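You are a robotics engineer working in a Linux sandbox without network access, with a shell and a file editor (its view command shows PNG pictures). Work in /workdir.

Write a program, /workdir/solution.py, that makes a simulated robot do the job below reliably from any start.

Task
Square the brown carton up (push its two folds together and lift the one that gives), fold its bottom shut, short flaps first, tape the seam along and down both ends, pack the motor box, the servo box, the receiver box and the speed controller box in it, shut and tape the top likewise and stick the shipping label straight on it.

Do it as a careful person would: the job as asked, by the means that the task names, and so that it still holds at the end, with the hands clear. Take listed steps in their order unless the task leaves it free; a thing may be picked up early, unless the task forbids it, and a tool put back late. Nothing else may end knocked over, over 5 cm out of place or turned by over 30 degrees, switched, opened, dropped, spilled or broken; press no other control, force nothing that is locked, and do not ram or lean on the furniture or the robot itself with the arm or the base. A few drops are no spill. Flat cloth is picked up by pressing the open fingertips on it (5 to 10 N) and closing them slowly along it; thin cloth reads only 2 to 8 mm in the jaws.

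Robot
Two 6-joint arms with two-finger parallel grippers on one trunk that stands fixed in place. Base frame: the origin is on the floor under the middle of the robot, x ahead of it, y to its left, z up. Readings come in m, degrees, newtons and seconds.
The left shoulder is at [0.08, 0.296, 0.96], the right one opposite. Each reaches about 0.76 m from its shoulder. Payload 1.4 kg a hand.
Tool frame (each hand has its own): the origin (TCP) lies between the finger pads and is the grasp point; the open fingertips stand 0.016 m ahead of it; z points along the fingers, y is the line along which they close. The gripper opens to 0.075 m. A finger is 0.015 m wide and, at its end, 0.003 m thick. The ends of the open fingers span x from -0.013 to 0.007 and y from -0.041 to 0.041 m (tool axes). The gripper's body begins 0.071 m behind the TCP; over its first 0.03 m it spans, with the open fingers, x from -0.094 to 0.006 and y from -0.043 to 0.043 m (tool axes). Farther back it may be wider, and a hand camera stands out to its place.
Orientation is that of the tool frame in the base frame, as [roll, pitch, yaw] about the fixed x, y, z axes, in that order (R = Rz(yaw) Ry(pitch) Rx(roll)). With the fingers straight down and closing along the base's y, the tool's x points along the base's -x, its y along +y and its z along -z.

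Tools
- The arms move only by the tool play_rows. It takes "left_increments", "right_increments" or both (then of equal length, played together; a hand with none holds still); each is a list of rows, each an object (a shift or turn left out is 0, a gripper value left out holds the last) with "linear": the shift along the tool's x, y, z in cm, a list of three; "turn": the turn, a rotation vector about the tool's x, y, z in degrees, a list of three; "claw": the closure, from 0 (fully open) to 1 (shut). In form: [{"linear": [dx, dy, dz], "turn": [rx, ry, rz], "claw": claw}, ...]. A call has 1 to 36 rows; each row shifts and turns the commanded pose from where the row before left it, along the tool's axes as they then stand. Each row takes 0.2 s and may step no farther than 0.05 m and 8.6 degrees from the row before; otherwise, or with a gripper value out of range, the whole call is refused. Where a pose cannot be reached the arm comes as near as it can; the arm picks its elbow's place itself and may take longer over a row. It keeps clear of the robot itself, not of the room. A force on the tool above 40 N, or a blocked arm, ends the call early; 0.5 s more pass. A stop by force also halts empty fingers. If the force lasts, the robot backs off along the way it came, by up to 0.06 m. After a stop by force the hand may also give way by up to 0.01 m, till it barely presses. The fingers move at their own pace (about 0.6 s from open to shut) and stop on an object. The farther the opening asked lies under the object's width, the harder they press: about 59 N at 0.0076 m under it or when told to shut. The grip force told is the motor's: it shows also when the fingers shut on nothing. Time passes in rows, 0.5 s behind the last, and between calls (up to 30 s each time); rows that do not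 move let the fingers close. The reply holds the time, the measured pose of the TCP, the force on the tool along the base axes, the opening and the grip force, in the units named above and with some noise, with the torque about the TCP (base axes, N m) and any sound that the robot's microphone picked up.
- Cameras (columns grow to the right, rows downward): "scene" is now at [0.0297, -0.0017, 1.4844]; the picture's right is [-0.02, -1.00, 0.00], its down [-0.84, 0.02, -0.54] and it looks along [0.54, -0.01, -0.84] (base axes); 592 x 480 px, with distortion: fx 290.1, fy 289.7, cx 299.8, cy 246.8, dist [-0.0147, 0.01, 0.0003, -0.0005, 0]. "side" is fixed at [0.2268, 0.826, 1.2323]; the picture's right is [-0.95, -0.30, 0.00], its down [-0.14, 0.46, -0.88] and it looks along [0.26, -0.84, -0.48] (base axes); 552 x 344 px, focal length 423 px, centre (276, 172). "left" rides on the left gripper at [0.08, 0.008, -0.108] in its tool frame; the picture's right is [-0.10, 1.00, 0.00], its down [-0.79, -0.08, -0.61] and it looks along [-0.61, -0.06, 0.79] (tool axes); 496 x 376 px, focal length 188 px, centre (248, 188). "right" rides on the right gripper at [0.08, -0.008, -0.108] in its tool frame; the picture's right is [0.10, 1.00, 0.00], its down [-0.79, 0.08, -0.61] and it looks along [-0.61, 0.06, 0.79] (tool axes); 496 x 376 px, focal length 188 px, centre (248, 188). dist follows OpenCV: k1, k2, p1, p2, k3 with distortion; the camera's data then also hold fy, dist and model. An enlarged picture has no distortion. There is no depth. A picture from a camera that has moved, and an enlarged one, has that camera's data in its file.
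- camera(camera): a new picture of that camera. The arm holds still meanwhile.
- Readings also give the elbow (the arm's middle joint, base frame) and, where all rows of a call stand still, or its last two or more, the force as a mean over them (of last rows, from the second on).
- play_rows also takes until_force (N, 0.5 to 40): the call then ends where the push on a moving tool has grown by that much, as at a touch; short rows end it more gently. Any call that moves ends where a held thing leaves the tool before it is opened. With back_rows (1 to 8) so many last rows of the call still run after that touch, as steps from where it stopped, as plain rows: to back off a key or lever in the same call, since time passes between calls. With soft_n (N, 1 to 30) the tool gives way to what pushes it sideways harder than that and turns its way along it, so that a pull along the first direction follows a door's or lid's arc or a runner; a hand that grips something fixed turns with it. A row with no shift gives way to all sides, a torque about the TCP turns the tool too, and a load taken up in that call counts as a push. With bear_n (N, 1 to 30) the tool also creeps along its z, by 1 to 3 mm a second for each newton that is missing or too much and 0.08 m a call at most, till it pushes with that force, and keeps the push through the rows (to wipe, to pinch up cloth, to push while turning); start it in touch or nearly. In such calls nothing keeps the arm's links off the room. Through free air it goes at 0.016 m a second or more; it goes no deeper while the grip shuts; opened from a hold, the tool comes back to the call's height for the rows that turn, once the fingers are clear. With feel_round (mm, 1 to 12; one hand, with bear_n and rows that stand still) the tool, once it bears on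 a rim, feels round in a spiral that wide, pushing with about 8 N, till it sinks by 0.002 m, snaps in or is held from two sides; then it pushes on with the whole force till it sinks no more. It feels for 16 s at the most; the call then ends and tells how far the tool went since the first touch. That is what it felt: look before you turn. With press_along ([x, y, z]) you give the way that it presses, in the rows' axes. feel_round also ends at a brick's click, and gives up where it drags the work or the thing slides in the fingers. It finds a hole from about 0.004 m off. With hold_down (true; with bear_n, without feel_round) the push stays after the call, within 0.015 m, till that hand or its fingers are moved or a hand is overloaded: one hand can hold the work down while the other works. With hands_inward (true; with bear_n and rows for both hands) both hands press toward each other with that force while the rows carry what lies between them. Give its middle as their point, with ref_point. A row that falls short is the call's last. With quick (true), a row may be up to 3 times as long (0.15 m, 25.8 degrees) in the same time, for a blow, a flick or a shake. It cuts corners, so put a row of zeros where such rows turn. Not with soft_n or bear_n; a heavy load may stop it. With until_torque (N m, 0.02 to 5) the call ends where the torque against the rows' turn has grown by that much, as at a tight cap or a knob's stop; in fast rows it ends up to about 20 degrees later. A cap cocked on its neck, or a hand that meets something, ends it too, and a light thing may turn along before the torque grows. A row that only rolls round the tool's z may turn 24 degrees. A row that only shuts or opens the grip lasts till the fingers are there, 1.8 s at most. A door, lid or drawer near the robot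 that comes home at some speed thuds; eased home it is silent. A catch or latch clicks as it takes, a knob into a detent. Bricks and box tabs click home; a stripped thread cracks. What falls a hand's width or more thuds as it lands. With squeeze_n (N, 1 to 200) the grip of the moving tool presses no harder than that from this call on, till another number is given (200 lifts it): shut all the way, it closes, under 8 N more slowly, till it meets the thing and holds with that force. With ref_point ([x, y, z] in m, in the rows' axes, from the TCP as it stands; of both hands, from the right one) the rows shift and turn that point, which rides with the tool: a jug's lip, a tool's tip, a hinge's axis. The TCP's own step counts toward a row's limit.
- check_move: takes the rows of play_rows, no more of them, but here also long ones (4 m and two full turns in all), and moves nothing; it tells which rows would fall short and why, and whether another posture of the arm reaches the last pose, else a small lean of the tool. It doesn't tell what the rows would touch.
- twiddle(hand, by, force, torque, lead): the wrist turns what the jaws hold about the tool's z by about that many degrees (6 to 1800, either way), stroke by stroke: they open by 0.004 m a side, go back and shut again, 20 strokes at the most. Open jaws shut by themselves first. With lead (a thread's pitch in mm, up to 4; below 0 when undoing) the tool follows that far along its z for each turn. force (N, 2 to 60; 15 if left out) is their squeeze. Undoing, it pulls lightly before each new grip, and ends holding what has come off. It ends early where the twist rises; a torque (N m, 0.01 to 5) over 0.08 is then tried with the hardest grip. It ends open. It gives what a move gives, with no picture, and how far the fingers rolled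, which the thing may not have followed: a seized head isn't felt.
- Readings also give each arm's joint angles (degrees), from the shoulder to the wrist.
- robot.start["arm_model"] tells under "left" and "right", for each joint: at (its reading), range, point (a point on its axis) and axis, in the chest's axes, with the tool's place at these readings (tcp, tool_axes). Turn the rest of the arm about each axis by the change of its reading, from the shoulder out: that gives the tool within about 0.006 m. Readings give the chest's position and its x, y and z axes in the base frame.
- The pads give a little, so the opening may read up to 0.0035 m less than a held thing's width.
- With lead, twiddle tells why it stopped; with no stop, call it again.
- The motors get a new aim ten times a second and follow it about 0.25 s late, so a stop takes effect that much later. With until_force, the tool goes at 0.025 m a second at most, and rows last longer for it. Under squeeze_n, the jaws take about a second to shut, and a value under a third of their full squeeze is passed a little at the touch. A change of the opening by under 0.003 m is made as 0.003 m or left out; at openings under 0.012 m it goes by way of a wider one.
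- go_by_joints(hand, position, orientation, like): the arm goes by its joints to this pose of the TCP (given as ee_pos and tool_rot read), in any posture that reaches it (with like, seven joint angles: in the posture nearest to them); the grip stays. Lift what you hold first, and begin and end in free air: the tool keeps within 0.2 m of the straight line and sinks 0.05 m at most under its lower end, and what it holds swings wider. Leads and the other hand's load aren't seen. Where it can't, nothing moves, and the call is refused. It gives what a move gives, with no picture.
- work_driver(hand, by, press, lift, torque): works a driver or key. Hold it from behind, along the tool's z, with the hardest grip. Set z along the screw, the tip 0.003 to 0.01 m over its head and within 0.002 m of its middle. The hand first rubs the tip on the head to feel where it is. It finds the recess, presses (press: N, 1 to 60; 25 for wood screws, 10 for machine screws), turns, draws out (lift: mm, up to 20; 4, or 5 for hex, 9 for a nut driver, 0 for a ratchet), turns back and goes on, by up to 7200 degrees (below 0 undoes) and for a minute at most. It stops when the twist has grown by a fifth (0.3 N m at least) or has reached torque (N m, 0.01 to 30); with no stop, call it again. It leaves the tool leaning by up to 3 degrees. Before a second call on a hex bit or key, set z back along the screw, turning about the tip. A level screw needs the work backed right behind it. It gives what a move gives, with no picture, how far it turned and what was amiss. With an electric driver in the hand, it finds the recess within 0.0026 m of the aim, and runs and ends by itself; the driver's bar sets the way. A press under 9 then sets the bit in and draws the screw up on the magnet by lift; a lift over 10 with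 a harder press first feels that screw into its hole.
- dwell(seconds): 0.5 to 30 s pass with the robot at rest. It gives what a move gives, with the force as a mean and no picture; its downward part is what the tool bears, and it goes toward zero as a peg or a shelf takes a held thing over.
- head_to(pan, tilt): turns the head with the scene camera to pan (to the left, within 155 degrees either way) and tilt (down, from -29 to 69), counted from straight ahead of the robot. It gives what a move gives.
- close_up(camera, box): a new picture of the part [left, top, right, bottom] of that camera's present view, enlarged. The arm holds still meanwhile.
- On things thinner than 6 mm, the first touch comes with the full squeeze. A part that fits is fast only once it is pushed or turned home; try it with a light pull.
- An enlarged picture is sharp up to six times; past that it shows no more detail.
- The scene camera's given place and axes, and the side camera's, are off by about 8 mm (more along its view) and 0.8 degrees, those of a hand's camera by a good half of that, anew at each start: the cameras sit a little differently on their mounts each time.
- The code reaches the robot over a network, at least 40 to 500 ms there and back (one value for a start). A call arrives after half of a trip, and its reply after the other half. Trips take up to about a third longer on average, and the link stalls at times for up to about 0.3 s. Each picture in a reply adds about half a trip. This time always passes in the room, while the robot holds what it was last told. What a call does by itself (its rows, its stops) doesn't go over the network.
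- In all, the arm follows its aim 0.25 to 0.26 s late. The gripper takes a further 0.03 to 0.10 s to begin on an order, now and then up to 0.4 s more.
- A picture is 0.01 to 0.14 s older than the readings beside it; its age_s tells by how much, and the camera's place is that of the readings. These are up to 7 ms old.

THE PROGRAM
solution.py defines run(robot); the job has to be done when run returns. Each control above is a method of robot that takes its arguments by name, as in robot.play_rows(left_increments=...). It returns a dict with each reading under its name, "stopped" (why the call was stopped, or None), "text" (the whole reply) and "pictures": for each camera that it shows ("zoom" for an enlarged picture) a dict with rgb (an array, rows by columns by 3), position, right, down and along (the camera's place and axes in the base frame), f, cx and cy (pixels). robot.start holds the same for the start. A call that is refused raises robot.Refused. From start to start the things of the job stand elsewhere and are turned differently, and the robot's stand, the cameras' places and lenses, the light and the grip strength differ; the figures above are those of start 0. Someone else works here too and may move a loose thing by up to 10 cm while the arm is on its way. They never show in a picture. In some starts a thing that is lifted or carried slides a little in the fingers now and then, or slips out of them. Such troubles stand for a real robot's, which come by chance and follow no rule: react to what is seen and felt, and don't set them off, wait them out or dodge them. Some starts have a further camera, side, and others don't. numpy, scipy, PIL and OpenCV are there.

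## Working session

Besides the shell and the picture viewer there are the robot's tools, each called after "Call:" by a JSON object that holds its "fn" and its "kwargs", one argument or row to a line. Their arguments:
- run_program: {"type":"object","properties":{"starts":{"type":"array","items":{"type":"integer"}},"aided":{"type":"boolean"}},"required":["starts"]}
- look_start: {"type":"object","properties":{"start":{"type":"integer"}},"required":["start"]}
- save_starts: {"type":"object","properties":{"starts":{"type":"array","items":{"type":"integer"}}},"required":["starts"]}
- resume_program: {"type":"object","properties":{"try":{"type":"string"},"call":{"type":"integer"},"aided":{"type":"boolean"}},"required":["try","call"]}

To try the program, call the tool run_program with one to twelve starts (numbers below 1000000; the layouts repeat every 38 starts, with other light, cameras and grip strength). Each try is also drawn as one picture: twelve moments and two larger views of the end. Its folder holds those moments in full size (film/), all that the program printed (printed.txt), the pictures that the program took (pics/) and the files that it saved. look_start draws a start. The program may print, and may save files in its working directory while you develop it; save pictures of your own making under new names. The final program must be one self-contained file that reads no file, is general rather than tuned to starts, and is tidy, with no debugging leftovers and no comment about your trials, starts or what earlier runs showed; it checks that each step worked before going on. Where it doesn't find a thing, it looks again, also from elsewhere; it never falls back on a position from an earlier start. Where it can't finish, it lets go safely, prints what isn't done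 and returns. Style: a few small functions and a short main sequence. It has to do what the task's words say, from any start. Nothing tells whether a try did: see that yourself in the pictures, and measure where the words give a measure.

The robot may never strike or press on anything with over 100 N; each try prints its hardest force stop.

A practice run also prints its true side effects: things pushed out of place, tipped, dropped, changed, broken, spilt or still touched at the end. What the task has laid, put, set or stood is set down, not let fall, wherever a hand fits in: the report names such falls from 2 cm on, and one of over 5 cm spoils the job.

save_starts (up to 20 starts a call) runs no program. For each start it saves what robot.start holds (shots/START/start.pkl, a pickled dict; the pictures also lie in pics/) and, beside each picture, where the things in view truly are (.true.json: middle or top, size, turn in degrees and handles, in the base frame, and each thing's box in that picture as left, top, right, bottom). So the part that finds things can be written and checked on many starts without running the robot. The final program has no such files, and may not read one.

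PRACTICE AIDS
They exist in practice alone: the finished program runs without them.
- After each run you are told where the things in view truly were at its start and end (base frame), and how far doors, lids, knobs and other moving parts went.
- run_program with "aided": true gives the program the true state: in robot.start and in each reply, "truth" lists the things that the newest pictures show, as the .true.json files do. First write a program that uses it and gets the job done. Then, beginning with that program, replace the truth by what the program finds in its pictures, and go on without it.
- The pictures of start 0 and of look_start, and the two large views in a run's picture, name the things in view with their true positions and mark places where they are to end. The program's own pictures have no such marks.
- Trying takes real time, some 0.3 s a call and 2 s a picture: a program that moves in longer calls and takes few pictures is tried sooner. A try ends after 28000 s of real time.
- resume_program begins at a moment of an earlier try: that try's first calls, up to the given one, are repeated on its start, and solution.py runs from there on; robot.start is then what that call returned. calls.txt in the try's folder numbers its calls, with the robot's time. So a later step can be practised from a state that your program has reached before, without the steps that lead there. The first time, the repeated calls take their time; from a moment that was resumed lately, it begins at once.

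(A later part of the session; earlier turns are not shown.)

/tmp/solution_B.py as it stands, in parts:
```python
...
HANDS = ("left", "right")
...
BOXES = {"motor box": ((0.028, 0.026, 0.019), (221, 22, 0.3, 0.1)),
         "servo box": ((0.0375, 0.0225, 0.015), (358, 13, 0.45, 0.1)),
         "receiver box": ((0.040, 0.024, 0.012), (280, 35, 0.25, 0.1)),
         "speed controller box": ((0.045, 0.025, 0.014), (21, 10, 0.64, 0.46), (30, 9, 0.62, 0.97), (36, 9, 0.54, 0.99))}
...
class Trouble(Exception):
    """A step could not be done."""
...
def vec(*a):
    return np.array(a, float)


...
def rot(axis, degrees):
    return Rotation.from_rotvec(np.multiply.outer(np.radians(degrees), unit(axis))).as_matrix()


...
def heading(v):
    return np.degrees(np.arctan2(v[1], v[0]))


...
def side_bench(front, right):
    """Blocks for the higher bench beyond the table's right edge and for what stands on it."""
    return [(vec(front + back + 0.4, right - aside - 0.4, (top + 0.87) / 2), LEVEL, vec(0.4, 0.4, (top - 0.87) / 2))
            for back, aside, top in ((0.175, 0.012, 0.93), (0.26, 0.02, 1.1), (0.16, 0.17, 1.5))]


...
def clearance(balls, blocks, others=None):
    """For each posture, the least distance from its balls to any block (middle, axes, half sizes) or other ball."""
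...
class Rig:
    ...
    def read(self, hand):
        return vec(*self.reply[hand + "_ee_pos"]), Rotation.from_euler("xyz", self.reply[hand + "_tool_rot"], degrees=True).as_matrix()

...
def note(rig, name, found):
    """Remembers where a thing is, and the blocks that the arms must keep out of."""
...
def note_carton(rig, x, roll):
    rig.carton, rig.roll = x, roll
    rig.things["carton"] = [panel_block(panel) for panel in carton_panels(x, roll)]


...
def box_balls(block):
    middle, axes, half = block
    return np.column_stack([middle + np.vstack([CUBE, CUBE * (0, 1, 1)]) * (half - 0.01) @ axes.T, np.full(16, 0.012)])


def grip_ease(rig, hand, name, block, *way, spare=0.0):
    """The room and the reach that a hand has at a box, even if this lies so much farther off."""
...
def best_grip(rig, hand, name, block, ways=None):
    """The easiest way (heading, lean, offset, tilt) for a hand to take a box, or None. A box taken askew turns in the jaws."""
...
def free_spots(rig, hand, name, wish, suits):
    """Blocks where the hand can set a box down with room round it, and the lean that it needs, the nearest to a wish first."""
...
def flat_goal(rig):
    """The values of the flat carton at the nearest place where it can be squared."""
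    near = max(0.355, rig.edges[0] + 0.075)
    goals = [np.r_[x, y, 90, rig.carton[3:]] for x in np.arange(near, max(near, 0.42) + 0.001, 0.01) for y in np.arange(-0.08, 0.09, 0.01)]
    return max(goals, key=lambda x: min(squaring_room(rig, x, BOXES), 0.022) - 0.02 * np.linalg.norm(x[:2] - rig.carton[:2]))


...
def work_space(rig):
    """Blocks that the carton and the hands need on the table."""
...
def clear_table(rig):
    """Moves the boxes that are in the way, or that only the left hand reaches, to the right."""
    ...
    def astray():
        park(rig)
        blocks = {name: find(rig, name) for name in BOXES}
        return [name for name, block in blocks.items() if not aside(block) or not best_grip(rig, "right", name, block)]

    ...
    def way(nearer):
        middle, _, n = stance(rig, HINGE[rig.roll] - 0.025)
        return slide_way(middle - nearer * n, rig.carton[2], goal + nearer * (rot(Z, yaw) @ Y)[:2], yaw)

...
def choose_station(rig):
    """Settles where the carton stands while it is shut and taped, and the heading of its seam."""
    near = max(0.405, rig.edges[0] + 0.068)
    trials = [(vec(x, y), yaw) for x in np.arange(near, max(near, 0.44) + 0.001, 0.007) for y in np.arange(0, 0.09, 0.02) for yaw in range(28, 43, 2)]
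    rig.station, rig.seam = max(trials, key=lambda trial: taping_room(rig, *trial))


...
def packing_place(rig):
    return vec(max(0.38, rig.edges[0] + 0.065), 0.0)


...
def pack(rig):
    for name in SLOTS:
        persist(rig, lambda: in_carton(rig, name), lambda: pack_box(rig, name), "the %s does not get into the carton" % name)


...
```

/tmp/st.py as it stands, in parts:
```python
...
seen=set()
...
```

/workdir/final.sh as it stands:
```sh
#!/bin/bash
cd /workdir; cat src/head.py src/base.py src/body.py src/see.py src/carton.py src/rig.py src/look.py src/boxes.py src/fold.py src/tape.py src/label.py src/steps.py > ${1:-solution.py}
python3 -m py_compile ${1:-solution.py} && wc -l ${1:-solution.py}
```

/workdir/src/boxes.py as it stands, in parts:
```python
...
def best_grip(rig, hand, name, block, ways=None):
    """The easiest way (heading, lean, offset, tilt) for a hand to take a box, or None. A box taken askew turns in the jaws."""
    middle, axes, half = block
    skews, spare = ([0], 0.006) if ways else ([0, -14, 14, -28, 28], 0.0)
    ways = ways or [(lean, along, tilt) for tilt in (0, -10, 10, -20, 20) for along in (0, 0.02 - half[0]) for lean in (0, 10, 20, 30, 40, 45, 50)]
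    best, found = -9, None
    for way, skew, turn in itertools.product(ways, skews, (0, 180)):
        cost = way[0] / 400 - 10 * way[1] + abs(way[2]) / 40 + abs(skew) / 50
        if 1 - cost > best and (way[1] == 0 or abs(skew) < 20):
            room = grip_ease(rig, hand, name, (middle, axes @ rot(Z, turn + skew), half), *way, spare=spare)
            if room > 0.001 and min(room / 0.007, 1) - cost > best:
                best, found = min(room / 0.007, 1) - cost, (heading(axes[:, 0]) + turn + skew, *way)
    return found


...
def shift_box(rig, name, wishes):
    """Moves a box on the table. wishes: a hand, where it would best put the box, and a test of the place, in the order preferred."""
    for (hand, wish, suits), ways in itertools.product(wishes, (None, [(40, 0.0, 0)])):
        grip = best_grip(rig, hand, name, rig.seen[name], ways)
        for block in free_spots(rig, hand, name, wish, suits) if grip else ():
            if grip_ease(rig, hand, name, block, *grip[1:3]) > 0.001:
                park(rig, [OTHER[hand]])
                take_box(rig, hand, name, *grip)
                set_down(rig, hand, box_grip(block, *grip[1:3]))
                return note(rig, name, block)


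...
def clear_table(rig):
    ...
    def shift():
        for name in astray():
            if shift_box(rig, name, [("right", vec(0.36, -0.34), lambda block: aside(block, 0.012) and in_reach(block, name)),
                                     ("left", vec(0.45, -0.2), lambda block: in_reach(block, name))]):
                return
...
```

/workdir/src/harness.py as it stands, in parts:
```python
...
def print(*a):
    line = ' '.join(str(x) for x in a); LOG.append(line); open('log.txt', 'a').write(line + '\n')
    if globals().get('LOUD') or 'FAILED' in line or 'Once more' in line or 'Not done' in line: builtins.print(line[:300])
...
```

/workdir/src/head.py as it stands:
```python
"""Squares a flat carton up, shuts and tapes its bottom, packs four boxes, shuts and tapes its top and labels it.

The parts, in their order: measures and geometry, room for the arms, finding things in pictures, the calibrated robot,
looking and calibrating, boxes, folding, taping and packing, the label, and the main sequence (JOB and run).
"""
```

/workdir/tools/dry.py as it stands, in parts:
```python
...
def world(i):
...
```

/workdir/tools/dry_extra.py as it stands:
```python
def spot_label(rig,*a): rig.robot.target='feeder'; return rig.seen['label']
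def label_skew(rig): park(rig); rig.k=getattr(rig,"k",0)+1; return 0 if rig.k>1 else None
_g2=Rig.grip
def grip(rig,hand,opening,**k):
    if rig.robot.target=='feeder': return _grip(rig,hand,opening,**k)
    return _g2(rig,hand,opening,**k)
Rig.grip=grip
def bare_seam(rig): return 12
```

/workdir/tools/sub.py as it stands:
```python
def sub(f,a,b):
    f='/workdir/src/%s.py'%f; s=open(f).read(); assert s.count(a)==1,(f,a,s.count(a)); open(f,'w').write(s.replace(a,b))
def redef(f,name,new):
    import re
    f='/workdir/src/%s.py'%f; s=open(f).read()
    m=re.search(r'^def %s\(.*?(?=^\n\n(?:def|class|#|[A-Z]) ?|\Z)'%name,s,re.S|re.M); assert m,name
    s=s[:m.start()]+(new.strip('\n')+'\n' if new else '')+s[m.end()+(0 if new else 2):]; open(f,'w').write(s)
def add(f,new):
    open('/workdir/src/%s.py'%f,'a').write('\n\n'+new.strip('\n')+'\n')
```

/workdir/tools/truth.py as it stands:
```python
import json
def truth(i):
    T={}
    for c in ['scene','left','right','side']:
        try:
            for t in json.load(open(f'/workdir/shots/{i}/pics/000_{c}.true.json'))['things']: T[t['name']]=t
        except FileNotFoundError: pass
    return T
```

View /workdir/runs/135_start109/film.png

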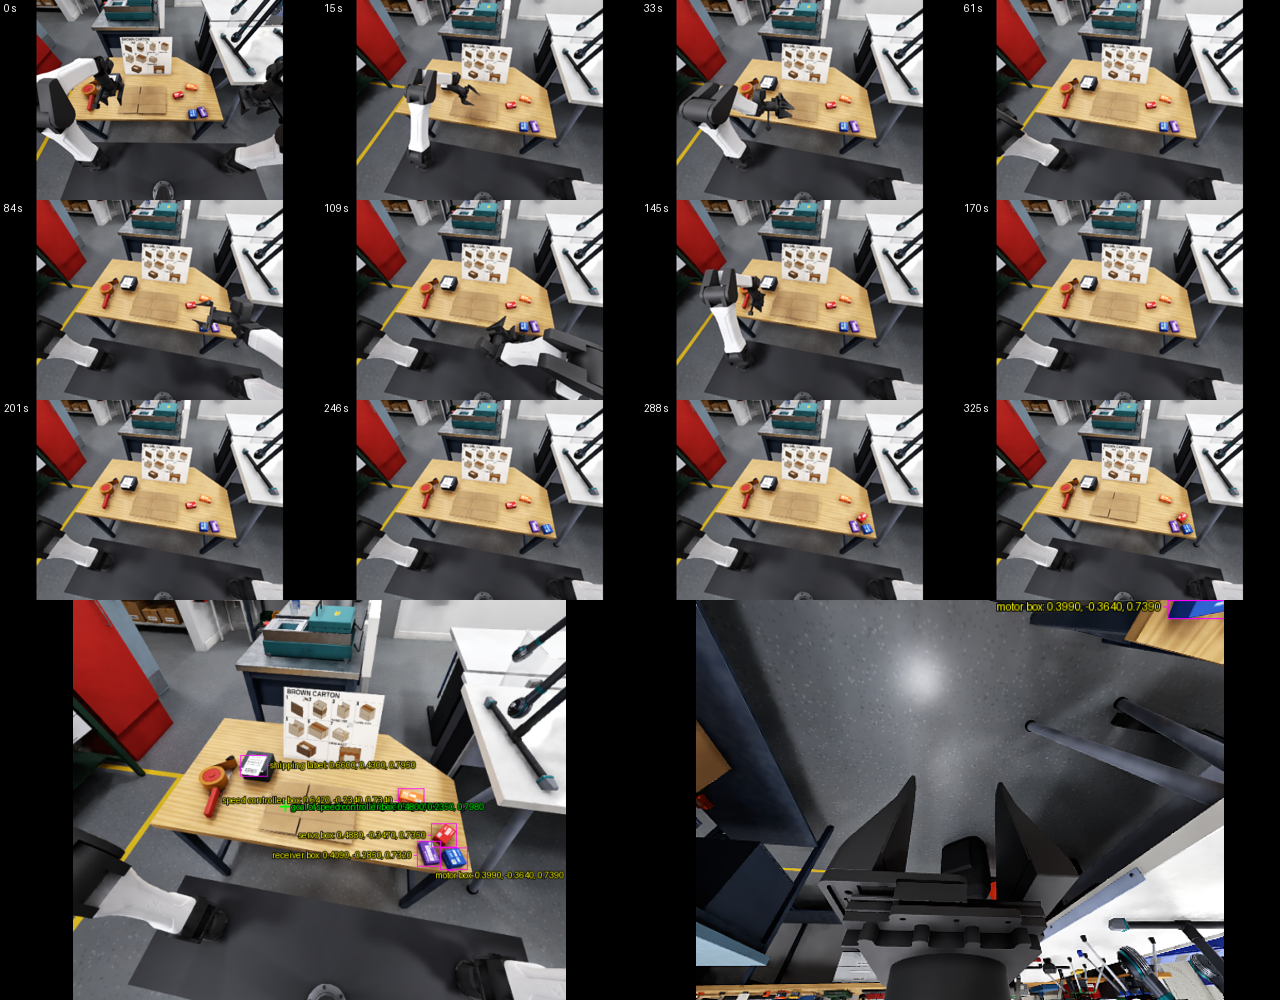

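```bash
cd /workdir; cat tools/dry.py; ls runs/135_start115/pics | tail -8; python3 - <<'E'
from PIL import Image
import glob
ims=[]
for s in (115,107,108,118,120,123,127,135,137,139,143):
    f=sorted(glob.glob('/workdir/runs/135_start%d/pics/*zoom*.png'%s))[-1]
    ims.append(Image.open(f).convert('RGB').resize((400,400)))
W=Image.new('RGB',(1600,1200))
for k,i in enumerate(ims): W.paste(i,(400*(k%4),400*(k//4)))
W.save('/workdir/v/ends135.png')
E
```

```text
import sys,time,traceback,glob,pickle,os
sys.path.insert(0,'/workdir/tools')
from truth import truth
exec(''.join(open('/workdir/src/%s.py'%n).read() for n in 'base body see carton rig look boxes fold tape label steps'.split() if os.path.exists('/workdir/src/%s.py'%n)).replace('> 0.203','> 0'))
np.set_printoptions(precision=3,suppress=True,linewidth=200,legacy='1.25')
class Fake:
    Refused=RuntimeError
    def __init__(s):
        s.P={h:pose_at(h,AWAY) for h in HANDS}; s.g={h:OPEN for h in HANDS}; s.width=0; s.calls=0; s.worst={}; s.start=s.reply()
    def reply(s):
        r=dict(stopped=None,text='heard: rip',clock=0)
        for h in HANDS: r.update({h+'_ee_pos':s.P[h][0],h+'_tool_rot':Rotation.from_matrix(s.P[h][1]).as_euler('xyz',degrees=True),h+'_contact_force':[0,0,0],h+'_finger_gap':s.g[h]})
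        return r
    def dwell(s,**k): return s.reply()
    def low(s,key,v):
        if v<s.worst.get(key,(9,))[0]: s.worst[key]=(v,[f.name for f in traceback.extract_stack() if f.filename=='<string>' and f.name not in ('<lambda>','must','move','persist','act','<module>')][-2:])
    def play_rows(s,left_increments=None,right_increments=None,**k):
        s.calls+=1; rig=s.rig; Q={}; n=len(left_increments or right_increments)
        for h,rows in (('left',left_increments),('right',right_increments)):
            Q[h]=[]
            for r in rows or [None]*n:
                if r:
                    p,R=s.P[h]; s.P[h]=p+R@vec(*r['linear'])/100,R@Rotation.from_rotvec(r['turn'],degrees=True).as_matrix()
                    if 'claw' in r: s.g[h]=max(OPEN*(1-r['claw']),s.width if h==s.hand else 0) if s.width else OPEN*(1-r['claw'])
                Q[h].append(joints_for(h,*s.P[h]))
        s.width=0; B={h:arm_balls(h,np.array(Q[h]),s.g[h],rig.load[h]) for h in HANDS}
        for h,rows in (('left',left_increments),('right',right_increments)):
            if rows:
                s.low('joint'+h[0],margin(np.array(Q[h]))/1000)
                s.low('fixed',clearance(B[h],FIXED).min())
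                for name,parts in rig.things.items():
                    if name not in ('table','carton',s.target): s.low(name,clearance(B[h],parts).min())
                nl=len(rig.load[h]); s.low('table',clearance(B[h][:,14:B[h].shape[1]-nl],[TABLE_BLOCK]).min())
        D=np.array([cdist(l[:,:3],r[:,:3])-l[:,3:]-r[:,3] for l,r in zip(B['left'],B['right'])]); s.low('arms',D.min())
        if VERB>1 and D.min()<LIM: print('  arms',s.calls,round(1000*D.min()),np.unravel_index(D.argmin(),D.shape),D.shape,'L' if left_increments else '','R' if right_increments else '')
        return s.reply()
def world(i):
    T=truth(i); robot=Fake(); rig=robot.rig=Rig(robot); robot.target=None
    pic=pickle.load(open(f'/workdir/shots/{i}/start.pkl','rb'))['pictures']['scene']; E=pickle.load(open('/workdir/v/lay.pkl','rb'))[i]
    rig.edges=E['edges']; rig.things['card']=[E['card']]; rig.things['bench']=side_bench(*rig.edges[:2])
    for n in BOXES: note(rig,n,(vec(*E[n][0]),rot(Z,E[n][1]),vec(*BOXES[n][0])))
    note(rig,'label',(vec(*E['label'][0]),rot(Z,wrap(E['label'][1]+90,180))))
    G=rot(Z,E['gun'][1]); note(rig,'tape gun',(vec(*E['gun'][0])+G@vec(0.1415,-0.0505,0),G))
    c,y=E['carton']; note_carton(rig,np.r_[(vec(*c)+0.075*rot(Z,y)@X)[:2],y+180,2,np.zeros(8)],0)
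    return rig
Rig.picture=lambda rig,*a: rig
def find(rig,name,pictures=None): return note(rig,name,rig.seen[name])
def fit_carton(rig,*a): return 1,rig.carton,rig.roll
def carton_edges(*a): pass
def spot_slide(*a): return 0.0
def refit_box(rig,name,b): rig.robot.target=name; return rig.seen[name]
def spot_handle(rig,gun): rig.robot.target='tape gun'; return gun
_grip=Rig.grip
def grip(rig,hand,opening,**k):
    t=rig.robot.target
    if opening==0 and t: rig.robot.hand=hand; rig.robot.width={'tape gun':0.022,'label':0.0001}.get(t) or 2*rig.seen[t][2][1]
    return _grip(rig,hand,opening,**k)
Rig.grip=grip
def in_carton(rig,name): rig.travel('right',slot_way(rig,name)[0]); return name not in rig.things
def taped(rig): park(rig); return rig.carton[upper_flaps(rig,0)].min()>85 and far_end_picture(rig)
_roller_at=roller_at
def roller_at(rig,along,height,tilt,*f): return _roller_at(rig,along,height,tilt)
_rp=roller_place
def roller_place(rig):
    w=rig.pose; rig.pose=rig.aim; r=_rp(rig); del rig.pose; return r
_shift=shift_box
def shift_box(rig,name,w):
    a=rig.seen[name][0]; r=_shift(rig,name,w); LOG.append(name[:3]+('%s>%s'%((a[:2]*100).round().astype(int),(r[0][:2]*100).round().astype(int)) if r else '!')); return r
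if os.path.exists('/workdir/tools/dry_extra.py'): exec(open('/workdir/tools/dry_extra.py').read())
_order=Rig.order
def order(rig,hand,pose):
    try: return _order(rig,hand,pose)
    except Trouble: print('  reach',hand,rig.joints(hand,pose).round(),[f.name for f in traceback.extract_stack() if f.filename=='<string>'][-5:]); raise
Rig.order=order
def go(i,last=99):
    global LOG
    LOG=[]; rig=world(i); t0=time.time(); out=[]
    for step in [s for ss in JOB.values() for s in ss][1:last]:
        rig.robot.worst={}
        try: step(rig)
        except Exception as e:
            out.append('FAIL %s %r %s'%(step.__name__,e,[f.name for f in traceback.extract_tb(e.__traceback__)][-3:])); break
        finally: out+=['%s:%s %d(%s)'%(step.__name__[:9],k[:6],round(v*1000),'/'.join(w)) for k,(v,w) in rig.robot.worst.items() if v<LIM]
    print(i,'calls',rig.robot.calls,'cpu %d'%(time.time()-t0),*(LOG if VERB else [len(LOG)]),*out,flush=True); return rig
LIM=float(os.environ.get('LIM',0.001)); VERB=int(os.environ.get('V',0))
if __name__=='__main__':
    import multiprocessing as mp
    def f(i): go(i,int(os.environ.get('LAST',99)))
    with mp.Pool(2) as P: P.map(f,[int(a) for a in sys.argv[1:]] or range(38),1)
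765_zoom.json
765_zoom.png
766_zoom.json
766_zoom.png
767_zoom.json
767_zoom.png
768_zoom.json
768_zoom.png
```

View /workdir/v/ends135.png

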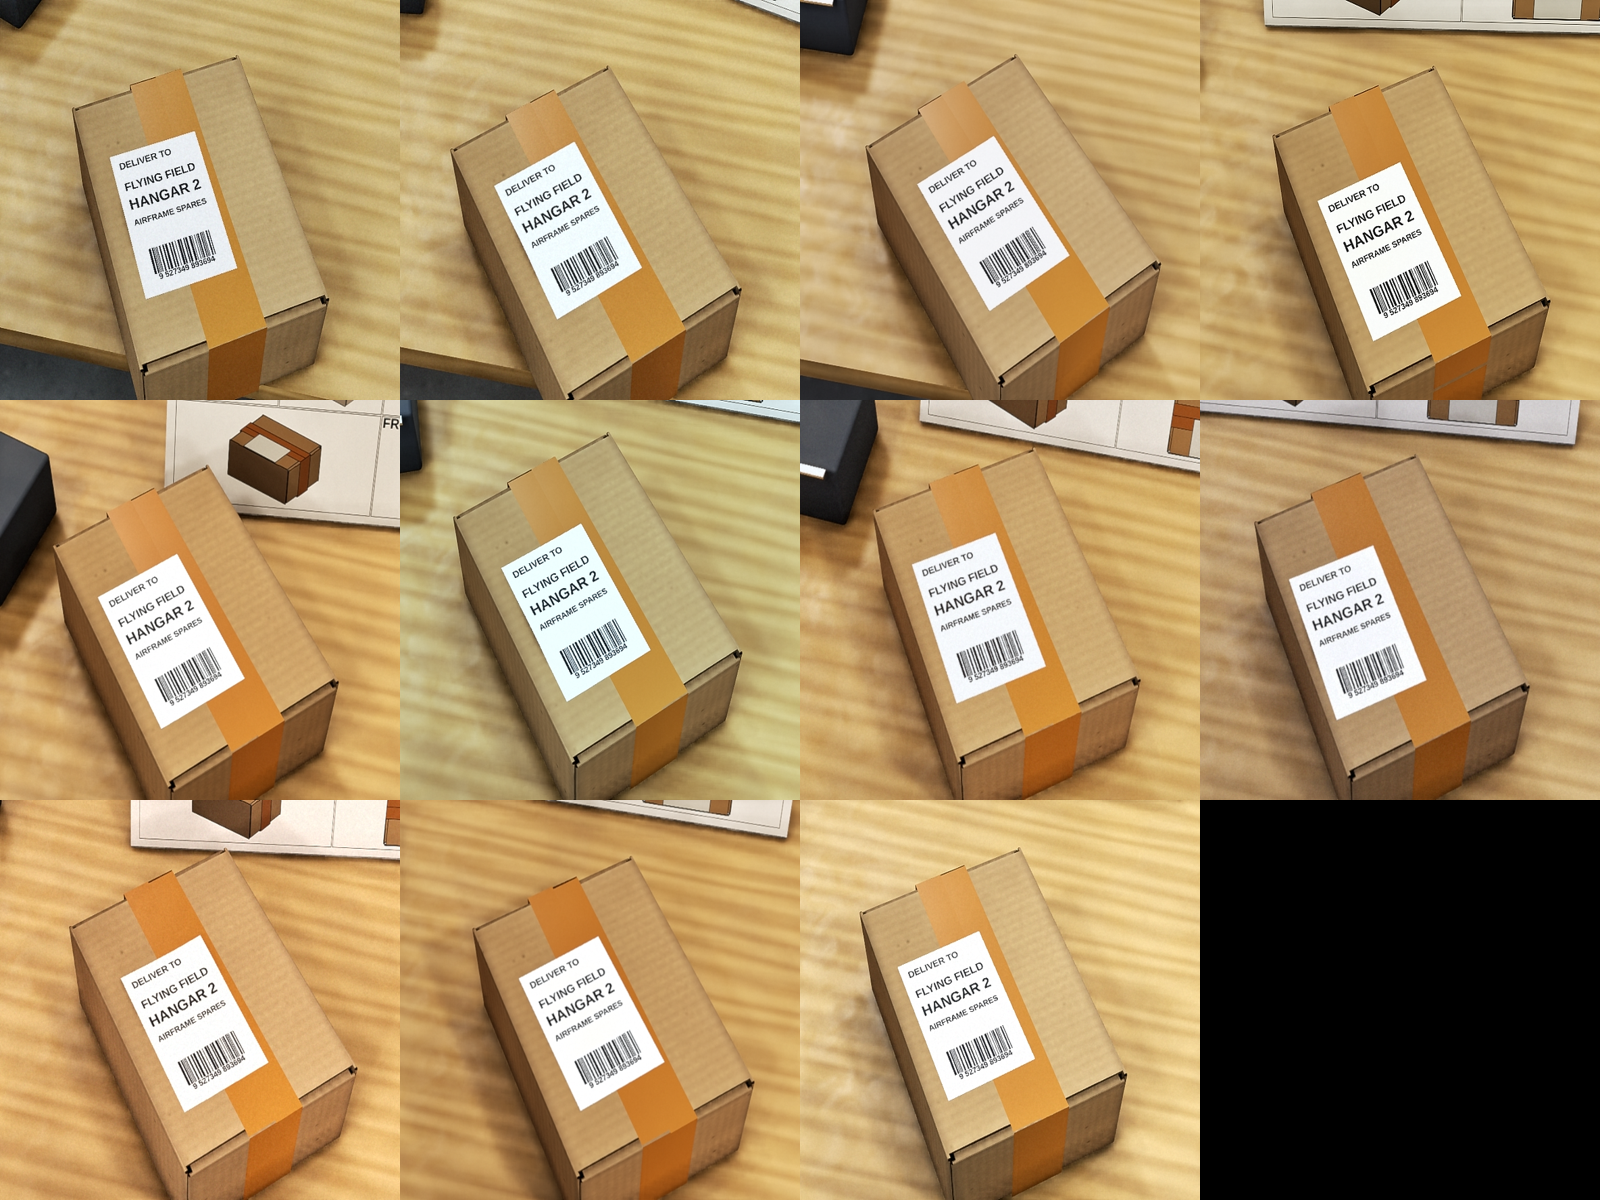

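```bash
cd /workdir; cat > /tmp/r109.py <<'E'
import sys; sys.argv=['x']
src=open('/workdir/tools/dry.py').read().split("if __name__")[0]; exec(src)
rig=world(33); print(rig.edges)
choose_station(rig); print(rig.station,rig.seam); goal=flat_goal(rig); print('goal',goal[:3])
space=work_space(rig)
for n,(x,y,t) in {'motor box':(0.399,-0.364,-161),'servo box':(0.488,-0.347,143)}.items():
    note(rig,n,(vec(x,y,rig.seen[n][0][2]),rot(Z,t),rig.seen[n][2]))
for n in BOXES:
    b=rig.seen[n]; print(n,b[0],[round(float(clearance(box_balls(b),[s])),3) for s in space],best_grip(rig,'right',n,b))
    g=best_grip(rig,'right',n,b)
    def in_reach(block, name, ways=None): return best_grip(rig, "right", name, block, ways or [(lean, 0.0, 0) for lean in (10, 30, 50)])
    t=time.time(); L=[bb[0][:2].round(3).tolist() for bb in itertools.islice(free_spots(rig,'right',n,vec(.36,-.34),lambda bl: clearance(box_balls(bl),space)>0.012 and in_reach(bl,n)),40)]
    print('  spots',len(L),L[:3],L[-1:],time.time()-t)
E
python3 /tmp/r109.py; V=1 LAST=2 python3 tools/dry.py 33
```

```text
(0.3480000000000002, -0.44399999999999973, 0.7760000000000014)
[0.423 0.08 ] 36
goal [ 0.423  0.04  90.   ]
motor box [ 0.399 -0.364  0.739] [0.271, 0.241, 0.211, 0.181, 0.046, 0.286, 0.336, 0.19, 0.241, 0.186, 0.236, 0.205, 0.248] (19.0, 0, 0, 0)
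  spots 40 [[0.398, -0.364], [0.383, -0.379], [0.383, -0.379]] [[0.413, -0.409]] 0.11216259002685547
servo box [ 0.488 -0.347  0.735] [0.248, 0.218, 0.188, 0.158, 0.023, 0.263, 0.313, 0.194, 0.242, 0.163, 0.213, 0.164, 0.213] (323.0, 0, 0, 0)
  spots 40 [[0.488, -0.334], [0.488, -0.349], [0.488, -0.349]] [[0.518, -0.349]] 0.20353245735168457
receiver box [ 0.409 -0.285  0.732] [0.192, 0.162, 0.132, 0.102, -0.033, 0.207, 0.257, 0.12, 0.171, 0.107, 0.157, 0.124, 0.165] (29.0, 0, 0, 0)
  spots 40 [[0.548, -0.409], [0.578, -0.334], [0.578, -0.349]] [[0.623, -0.349]] 0.6851544380187988
speed controller box [ 0.642 -0.234  0.734] [0.125, 0.098, 0.08, 0.078, 0.065, 0.142, 0.193, 0.216, 0.259, 0.125, 0.159, 0.116, 0.159] (77.0, 30, 0, -10)
  spots 40 [[0.548, -0.409], [0.578, -0.334], [0.578, -0.349]] [[0.608, -0.304]] 0.5711607933044434
33 calls 36 cpu 1 mot[ 39 -21]>[ 40 -36] ser[ 56 -12]>[ 49 -33] rec[ 41 -28]>[ 50 -41]
```

```bash
cd /workdir; head -5 runs/135_start120/calls.txt; for s in 120 135 143; do echo $s; grep -v -E "s (play_rows|close_up|camera|dwell|head_to)$" runs/135_start$s/calls.txt | head; done; cat runs/135_start120/printed.txt; cat runs/135_start120/pics/200_*.json | head -30
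```

```text
1 1.3 s head_to
2 5.7 s play_rows
3 11.6 s play_rows
4 11.9 s camera
5 18.1 s play_rows
120
135
143
Once more, since a hand was stopped.
The carton is packed, taped and labelled.
{"position": [0.0309, 0.0136, 1.487], "right": [0.1739, -0.9848, 0.0], "down": [-0.8069, -0.1425, -0.5732], "along": [0.5644, 0.0997, -0.8194], "f": 1340.1, "cx": -575.2, "cy": -161.4, "age_s": 0.049}
```

```bash
cd /workdir; cat > /tmp/sig.py <<'E'
import sys,itertools
for s in sys.argv[1:]:
    L=[l.split() for l in open('/workdir/runs/%s/calls.txt'%s)]
    out=[]
    for k,g in itertools.groupby(L,key=lambda l:{'play_rows':'m','close_up':'z','camera':'z','dwell':'D','head_to':'h'}[l[3]]):
        g=list(g); out.append((k,len(g),g[0][0],g[0][1]))
    print(s); print(' '.join(('[%s]'%c if k=='D' else '')+k+str(n) for k,n,c,t in out if int(c)>125))
E
python3 /tmp/sig.py 135_start127 135_start120 135_start135 135_start143
```

```text
135_start127
m1 z2 m5 z1 m6 z5 m2 z1 m3 z3 m2 z1 m12 [176]D1 m2 z3 m2 z1 m7 z4 m2 z1 m3 [202]D1 m3 z4 m1 z1 m11 z3 m2 z1 m5 z1 m2 z1 m4 [242]D1 m4 z9 m1 z1 m5 z1 m3 z1 m12 z1 m22 z2 m1 z2 m1 z1 m2 z1 m6 z2 m2 z1 m5 z3 m2 z1 m5 z4 m2 z1 m1 [348]D1 m3 z2 m3 z1 m1 [359]D1 m4 z1 m2 z2 m2 z3 m1 z2 m5 z1 m1 z1 m6 z2 m1 z2 m2 z3 m1 z2 m5 z1 m1 z1 m6 z2 m1 z2 m1 z3 m1 z2 m5 z1 m1 z1 m6 z2 m1 z2 m2 z2 m1 z2 m5 z1 m6 z1 m1 z2 m5 z1 m1 z1 m6 z2 m2 z2 m2 z1 m3 [498]D1 m3 z3 m2 z1 m5 z1 m3 z1 m4 [522]D1 m5 z9 m1 z1 m5 z1 m3 z1 m12 z1 m21 z2 m1 z2 m1 z2 m1 z1 m11 z5 m2 z2 m6 z1 m14 z5
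135_start120
m1 z2 m12 z8 m1 z2 m5 z1 m6 z7 m2 z1 m12 [192]D1 m2 z2 m1 z1 m7 z4 m2 z1 m3 [216]D1 m5 z1 m2 z1 m3 [229]D1 m3 z4 m1 z1 m11 z3 m2 z1 m5 z1 m2 z1 m4 [269]D1 m4 z9 m1 z1 m5 z1 m3 z1 m13 z1 m23 z2 m1 z2 m1 z1 m2 z1 m6 z3 m2 z1 m5 z3 m2 z1 m1 [366]D1 m3 z2 m3 z1 m1 [377]D1 m4 z1 m2 z2 m2 z3 m1 z2 m5 z1 m2 z1 m6 z2 m1 z2 m2 z3 m1 z2 m5 z1 m1 z1 m6 z2 m1 z2 m2 z3 m1 z2 m5 z1 m1 z1 m6 z2 m1 z2 m2 z3 m1 z2 m5 z1 m1 z1 m6 z2 m2 z2 m2 z1 m3 [503]D1 m3 z3 m2 z1 m5 z1 m2 z1 m4 [526]D1 m4 z9 m1 z1 m5 z1 m3 z1 m12 z1 m21 z2 m1 z2 m1 z2 m1 z1 m11 z5 m2 z2 m6 z1 m14 z4
135_start135
m1 z2 m5 z1 m6 z8 m1 z2 m5 z1 m6 z8 m1 z2 m5 z1 m6 z8 m1 z2 m5 z1 m6 z5 m2 z1 m3 z3 m2 z1 m13 z2 m2 z1 m12 [268]D1 m2 z2 m3 z1 m7 z4 m2 z1 m3 [294]D1 m3 z4 m1 z1 m11 z3 m2 z1 m5 z1 m2 z1 m4 [334]D1 m4 z9 m1 z1 m5 z1 m3 z1 m13 z1 m25 z2 m1 z2 m1 z1 m2 z1 m6 z2 m2 z1 m5 z4 m2 z1 m1 [433]D1 m3 z2 m3 z1 m1 [444]D1 m4 z1 m2 z2 m2 z3 m1 z2 m5 z1 m1 z1 m6 z2 m1 z2 m2 z3 m1 z2 m5 z1 m1 z1 m6 z2 m1 z2 m1 z3 m1 z2 m5 z1 m1 z1 m6 z2 m1 z2 m1 z3 m1 z2 m5 z1 m1 z1 m6 z2 m1 z2 m2 z1 m3 [566]D1 m3 z3 m2 z1 m5 z1 m3 z1 m4 [590]D1 m4 z9 m1 z1 m5 z1 m3 z1 m13 z1 m22 z2 m1 z2 m1 z2 m1 z1 m11 z5 m2 z2 m6 z1 m14 z5
135_start143
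m1 z2 m5 z1 m6 z8 m1 z2 m5 z1 m6 z8 m1 z2 m5 z1 m8 z8 m2 z2 m5 z1 m6 z5 m2 z1 m4 z3 m2 z1 m12 [248]D1 m2 z2 m2 z1 m7 z4 m2 z1 m3 [273]D1 m3 z4 m1 z1 m11 z3 m2 z1 m6 z1 m2 z1 m4 [314]D1 m4 z9 m1 z1 m5 z1 m3 z1 m12 z1 m24 z2 m1 z2 m1 z1 m2 z1 m6 z2 m3 z1 m5 z3 m3 z1 m1 [412]D1 m3 z2 m3 z1 m1 [423]D1 m4 z1 m2 z2 m2 z3 m1 z2 m5 z1 m1 z1 m6 z2 m1 z2 m2 z2 m1 z2 m5 z1 m6 z1 m1 z2 m5 z1 m2 z1 m6 z2 m1 z2 m2 z2 m1 z2 m5 z1 m6 z1 m1 z2 m5 z1 m1 z1 m6 z2 m1 z2 m2 z3 m1 z2 m5 z1 m1 z1 m6 z2 m2 z2 m3 z1 m3 [580]D1 m4 z3 m2 z1 m5 z1 m2 z1 m4 [604]D1 m4 z9 m1 z1 m5 z1 m3 z1 m12 z1 m21 z2 m1 z2 m1 z2 m1 z1 m11 z5 m1 z2 m6 z1 m14 z4
```

```bash
cd /workdir; cat > /tmp/r109b.py <<'E'
import sys; sys.argv=['x']
src=open('/workdir/tools/dry.py').read().split("if __name__")[0]; exec(src)
rig=world(33)
choose_station(rig); space=work_space(rig)
for n,(x,y,t) in {'motor box':(0.399,-0.364,-161),'servo box':(0.488,-0.347,143)}.items():
    note(rig,n,(vec(x,y,rig.seen[n][0][2]),rot(Z,t),rig.seen[n][2]))
n='receiver box'; b=rig.seen[n]
def in_reach(block, name, ways=None): return best_grip(rig, "right", name, block, ways or [(lean, 0.0, 0) for lean in (10, 30, 50)])
S=list(free_spots(rig,'right',n,vec(.36,-.34),lambda bl: clearance(box_balls(bl),space)>0.012 and in_reach(bl,n)))
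print(len(S))
for lean in (0,10,20,30,40):
    g=best_grip(rig,'right',n,b,[(lean,0.0,0)])
    ok=[bl[0][:2].round(3).tolist() for bl in S if grip_ease(rig,'right',n,bl,lean,0.0)>0.001]
    print(lean,g,len(ok),ok[:2])
E
python3 /tmp/r109b.py
```

```text
91
0 (15.000000000000002, 0, 0.0, 0) 1 [[0.548, -0.409]]
10 None 3 [[0.548, -0.409], [0.578, -0.334]]
20 None 32 [[0.578, -0.334], [0.578, -0.349]]
30 None 74 [[0.578, -0.334], [0.578, -0.349]]
40 None 81 [[0.578, -0.334], [0.578, -0.409]]
```

```bash
cd /workdir; cat > tools/mc.py <<'E'
import sys,os; args=sys.argv[1:]; sys.argv=['x']
exec(open('/workdir/tools/dry.py').read().split("if __name__")[0])
if os.environ.get('PATCH'):
    exec(open(os.environ['PATCH']).read())
    _shift=shift_box
def jit(rig,name,d,t):
    m,a,h=rig.seen[name]; note(rig,name,(m+np.r_[D.normal(0,d,2),0],rot(Z,D.normal(0,t))@a,h))
def shove(rig,name):
    m,a,h=rig.seen[name]; others=[b for o,p in rig.things.items() if o not in (name,'table') for b in p]
    for _ in range(50):
        b=m+D.uniform(.04,.1)*rot(Z,D.uniform(0,360))@X,rot(Z,D.normal(0,15))@a,h
        if clearance(box_balls(b),others)>0.005 and rig.edges[0]+.04<b[0][0]<.72 and b[0][1]>rig.edges[1]+.04:
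            note(rig,name,b); return True
def shift_box(rig,name,w):
    a=rig.seen[name][0]; r=_shift(rig,name,w); LOG.append(name[:3]+('%s>%s'%((a[:2]*100).round().astype(int),(r[0][:2]*100).round().astype(int)) if r else '!'))
    if r: jit(rig,name,.003,3)
    return r
_take=take_box
def take_box(rig,hand,name,*a):
    global TAKES
    TAKES-=1
    if TAKES==0 and shove(rig,name): LOG.append('shove'); raise Trouble('shoved')
    return _take(rig,hand,name,*a)
import builtins
_print=print
def print(*a,**k): LOG.append(str(a[0])[17:50]) if 'shoved' not in str(a[0]) else None
def trial(job):
    global D,LOG,TAKES
    i,seed=job; D=np.random.default_rng(1000*seed+i); LOG=[]; TAKES=D.integers(1,3) if seed%2 else -1
    rig=world(i); t0=time.time(); rig.edges=tuple(np.array(rig.edges)+D.normal(0,.003,3)); rig.things['bench']=side_bench(*rig.edges[:2])
    for n in BOXES: jit(rig,n,.002,2)
    try:
        clear_table(rig); LOG.append('|')
        if not os.environ.get('NOPACK'):
            note_carton(rig,np.r_[packing_place(rig),90,90,90,90,90,90,-12,-12,-62,-62],270); pack(rig)
        ok=True
    except Trouble as e: ok=False; LOG.append('FAIL %s'%e)
    if not ok or os.environ.get('V'): _print(i,seed,'cpu %d'%(time.time()-t0),*LOG[:14],LOG[-1],flush=True)
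    return ok,sum('>' in l for l in LOG)
import multiprocessing as mp
jobs=[tuple(map(int,a.split(':'))) for a in args if ':' in a] or [(i,s) for s in map(int,args) for i in range(38)]
with mp.Pool(2) as P: R=P.map(trial,jobs,1)
_print('ok',sum(r[0] for r in R),'of',len(R),'shifts',sum(r[1] for r in R))
E
time python3 tools/mc.py 0 1 2>&1 | cut -c1-260
```

```text
32 0 cpu 6 mot[ 41 -31]>[ 39 -33] spe! spe! spe! spe! spe! spe! spe! spe! FAIL there is no room for the carton FAIL there is no room for the carton
ok 75 of 76 shifts 295
real	2m54.002s
user	5m42.762s
sys	0m0.206s
```

```bash
cd /workdir; V=1 python3 tools/mc.py 32:0 32:2 32:4 32:6 33:2 33:4 33:6 33:8 | cut -c1-250; cat > /tmp/r32.py <<'E'
import sys; sys.argv=['x']
src=open('/workdir/tools/dry.py').read().split("if __name__")[0]; exec(src)
rig=world(32); n='speed controller box'; m,a,h=rig.seen[n]; print(m,heading(a[:,0]),rig.things['card'])
for dx in (0,.003,.006,.01,.02):
    b=(m+dx*X,a,h); print(dx,[best_grip(rig,hd,n,b) for hd in HANDS])
for hd in HANDS:
  for lean in (40,50,55,60,65):
    print(hd,lean,[round(max(grip_ease(rig,hd,n,(m,a@rot(Z,sk),h),lean,al,t) for t in (-20,-10,0,10,20) for al in (0,-.025)),3) for sk in (-28,-14,0,14,28)])
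E
python3 /tmp/r32.py
```

```text
32 2 cpu 3 mot[ 41 -31]>[ 38 -34] spe[72  0]>[ 46 -21] spe[ 46 -20]>[ 41 -42] | ser[ 67 -29]>[ 40 -42] ser[ 67 -29]>[ 40 -42]
32 4 cpu 3 mot[ 41 -31]>[ 38 -34] | spe[72  0]>[ 38 -43] ser[ 67 -29]>[ 38 -26] ser[ 67 -29]>[ 38 -26]
32 0 cpu 7 mot[ 41 -31]>[ 39 -33] spe! spe! spe! spe! spe! spe! spe! spe! FAIL there is no room for the carton FAIL there is no room for the carton
33 2 cpu 3 mot[ 39 -21]>[ 38 -38] ser[ 56 -12]>[ 47 -38] rec[ 41 -29]>[ 54 -41] | spe[ 64 -23]>[ 38 -29] rec[ 54 -41]>[ 38 -29] rec[ 54 -41]>[ 38 -29]
33 4 cpu 3 mot[ 39 -21]>[ 39 -38] ser[ 56 -12]>[ 48 -35] rec[ 41 -29]>[ 54 -41] | spe[ 64 -23]>[ 39 -29] spe[ 64 -23]>[ 39 -29]
32 6 cpu 8 spe! spe! spe! spe! spe! spe! spe! spe! spe! FAIL there is no room for the carton FAIL there is no room for the carton
33 6 cpu 3 mot[ 39 -21]>[ 39 -37] ser[ 56 -12]>[ 48 -36] rec[ 40 -29]>[ 54 -40] | spe[ 64 -23]>[ 39 -28] rec[ 54 -41]>[ 39 -28] rec[ 54 -41]>[ 39 -28]
33 8 cpu 3 mot[ 38 -21]>[ 38 -38] ser[ 56 -12]>[ 47 -38] rec[ 41 -29]>[ 55 -41] | spe[ 64 -23]>[ 38 -29] rec[ 55 -40]>[ 38 -29] rec[ 55 -40]>[ 38 -29]
ok 6 of 8 shifts 27
[0.722 0.002 0.734] 6.000000000000001 [(array([0.858, 0.02 , 0.84 ]), array([[ 0.857,  0.   ,  0.515],
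       [ 0.   ,  1.   ,  0.   ],
       [-0.515,  0.   ,  0.857]]), array([0.012, 0.22 , 0.15 ]))]
0 [(-7.999999999999999, 50, -0.024999999999999998, -10), None]
0.003 [None, None]
0.006 [None, None]
0.01 [None, None]
0.02 [None, None]
left 40 [-0.033, -0.033, -0.033, -0.033, -0.033]
left 50 [0.001, 0.001, 0.0, -0.033, -0.033]
left 55 [-0.013, -0.013, -0.013, -0.013, -0.033]
left 60 [-0.018, -0.018, -0.019, -0.021, -0.033]
left 65 [-0.027, -0.027, -0.027, -0.027, -0.033]
right 40 [-0.033, -0.033, -0.033, -0.033, -0.033]
right 50 [-0.033, 0.0, 0.0, 0.0, 0.001]
right 55 [-0.033, -0.013, -0.013, -0.013, -0.013]
right 60 [-0.007, -0.018, -0.019, -0.003, -0.021]
right 65 [-0.027, -0.027, -0.027, -0.027, -0.027]
```

```bash
cd /workdir; cp -r src /tmp/src_B; python3 - <<'E'
exec(open('/workdir/tools/sub.py').read())
sub('boxes','''    ways = ways or [(lean, along, tilt) for tilt in (0, -10, 10, -20, 20) for along in (0, 0.02 - half[0]) for lean in (0, 10, 20, 30, 40, 45, 50)]
''','''    ways = ways or ([(lean, along, tilt) for tilt in (0, -10, 10, -20, 20) for along in (0, 0.02 - half[0]) for lean in (0, 10, 20, 30, 40, 45, 50)]
                    + [(50, 0.012 - half[0], tilt) for tilt in (0, -10, 10)])
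''')
sub('boxes','''        cost = way[0] / 400 - 10 * way[1] + abs(way[2]) / 40 + abs(skew) / 50
''','''        cost = way[0] / 400 - 10 * way[1] + abs(way[2]) / 40 + abs(skew) / 50 + (way[1] < 0.015 - half[0])
''')
sub('boxes','''itertools.product(wishes, (None, [(40, 0.0, 0)]))''','''itertools.product(wishes, (None, [(40, 0.0, 0)], [(25, 0.0, 0)], [(10, 0.0, 0)]))''')
sub('boxes','''        for name in astray():
''','''        # the nearest first, since they need an upright hand and so the nearest places
        for name in sorted(astray(), key=lambda name: rig.seen[name][0][0]):
''')
E
time NOPACK=1 python3 tools/mc.py $(for s in 0 1 2 3 4 5 6 7 8 9 10 11; do echo 32:$s 33:$s 1:$s 31:$s; done) 2>&1 | cut -c1-260; V=1 python3 tools/mc.py 32:0 32:6 33:0 33:2| cut -c1-250
```

```text
ok 48 of 48 shifts 114
32 6 cpu 2 | spe[73  0]>[ 38 -40] ser[ 67 -29]>[ 38 -40] ser[ 67 -29]>[ 38 -40]
32 0 cpu 2 mot[ 41 -31]>[ 39 -33] | spe[72  0]>[ 39 -42] ser[ 67 -29]>[ 39 -42] ser[ 67 -29]>[ 39 -42]
33 2 cpu 3 mot[ 39 -21]>[ 38 -38] rec[ 41 -29]>[ 45 -33] ser[ 56 -12]>[ 51 -41] | spe[ 64 -23]>[ 38 -27] ser[ 51 -41]>[ 38 -27] ser[ 51 -41]>[ 38 -27]
33 0 cpu 9 mot[ 39 -21]>[ 40 -37] rec[ 41 -29]>[ 49 -34] ser[ 56 -12]>[ 44 -20] ser[ 45 -20]>[ 58 -41] | spe[ 64 -24]>[ 38 -28] ser[ 58 -41]>[ 38 -29] ser[ 58 -41]>[ 38 -29]
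ok 4 of 4 shifts 16
real	0m58.345s
user	1m55.161s
sys	0m0.131s
```

```bash
cd /workdir; time python3 tools/mc.py 2 3 2>&1 | cut -c1-260
```

```text
ok 76 of 76 shifts 283
real	3m4.016s
user	5m49.020s
sys	0m0.302s
```

```bash
cd /workdir; ./final.sh; cp solution.py /tmp/solution_C.py; python3 -c "import solution"; diff /tmp/solution_B.py solution.py
```

```text
2045 solution.py
1053c1053,1054
<     ways = ways or [(lean, along, tilt) for tilt in (0, -10, 10, -20, 20) for along in (0, 0.02 - half[0]) for lean in (0, 10, 20, 30, 40, 45, 50)]
---
>     ways = ways or ([(lean, along, tilt) for tilt in (0, -10, 10, -20, 20) for along in (0, 0.02 - half[0]) for lean in (0, 10, 20, 30, 40, 45, 50)]
>                     + [(50, 0.012 - half[0], tilt) for tilt in (0, -10, 10)])
1056c1057
<         cost = way[0] / 400 - 10 * way[1] + abs(way[2]) / 40 + abs(skew) / 50
---
>         cost = way[0] / 400 - 10 * way[1] + abs(way[2]) / 40 + abs(skew) / 50 + (way[1] < 0.015 - half[0])
1131c1132
<     for (hand, wish, suits), ways in itertools.product(wishes, (None, [(40, 0.0, 0)])):
---
>     for (hand, wish, suits), ways in itertools.product(wishes, (None, [(40, 0.0, 0)], [(25, 0.0, 0)], [(10, 0.0, 0)])):
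1188c1189,1190
<         for name in astray():
---
>         # the nearest first, since they need an upright hand and so the nearest places
>         for name in sorted(astray(), key=lambda name: rig.seen[name][0][0]):
```

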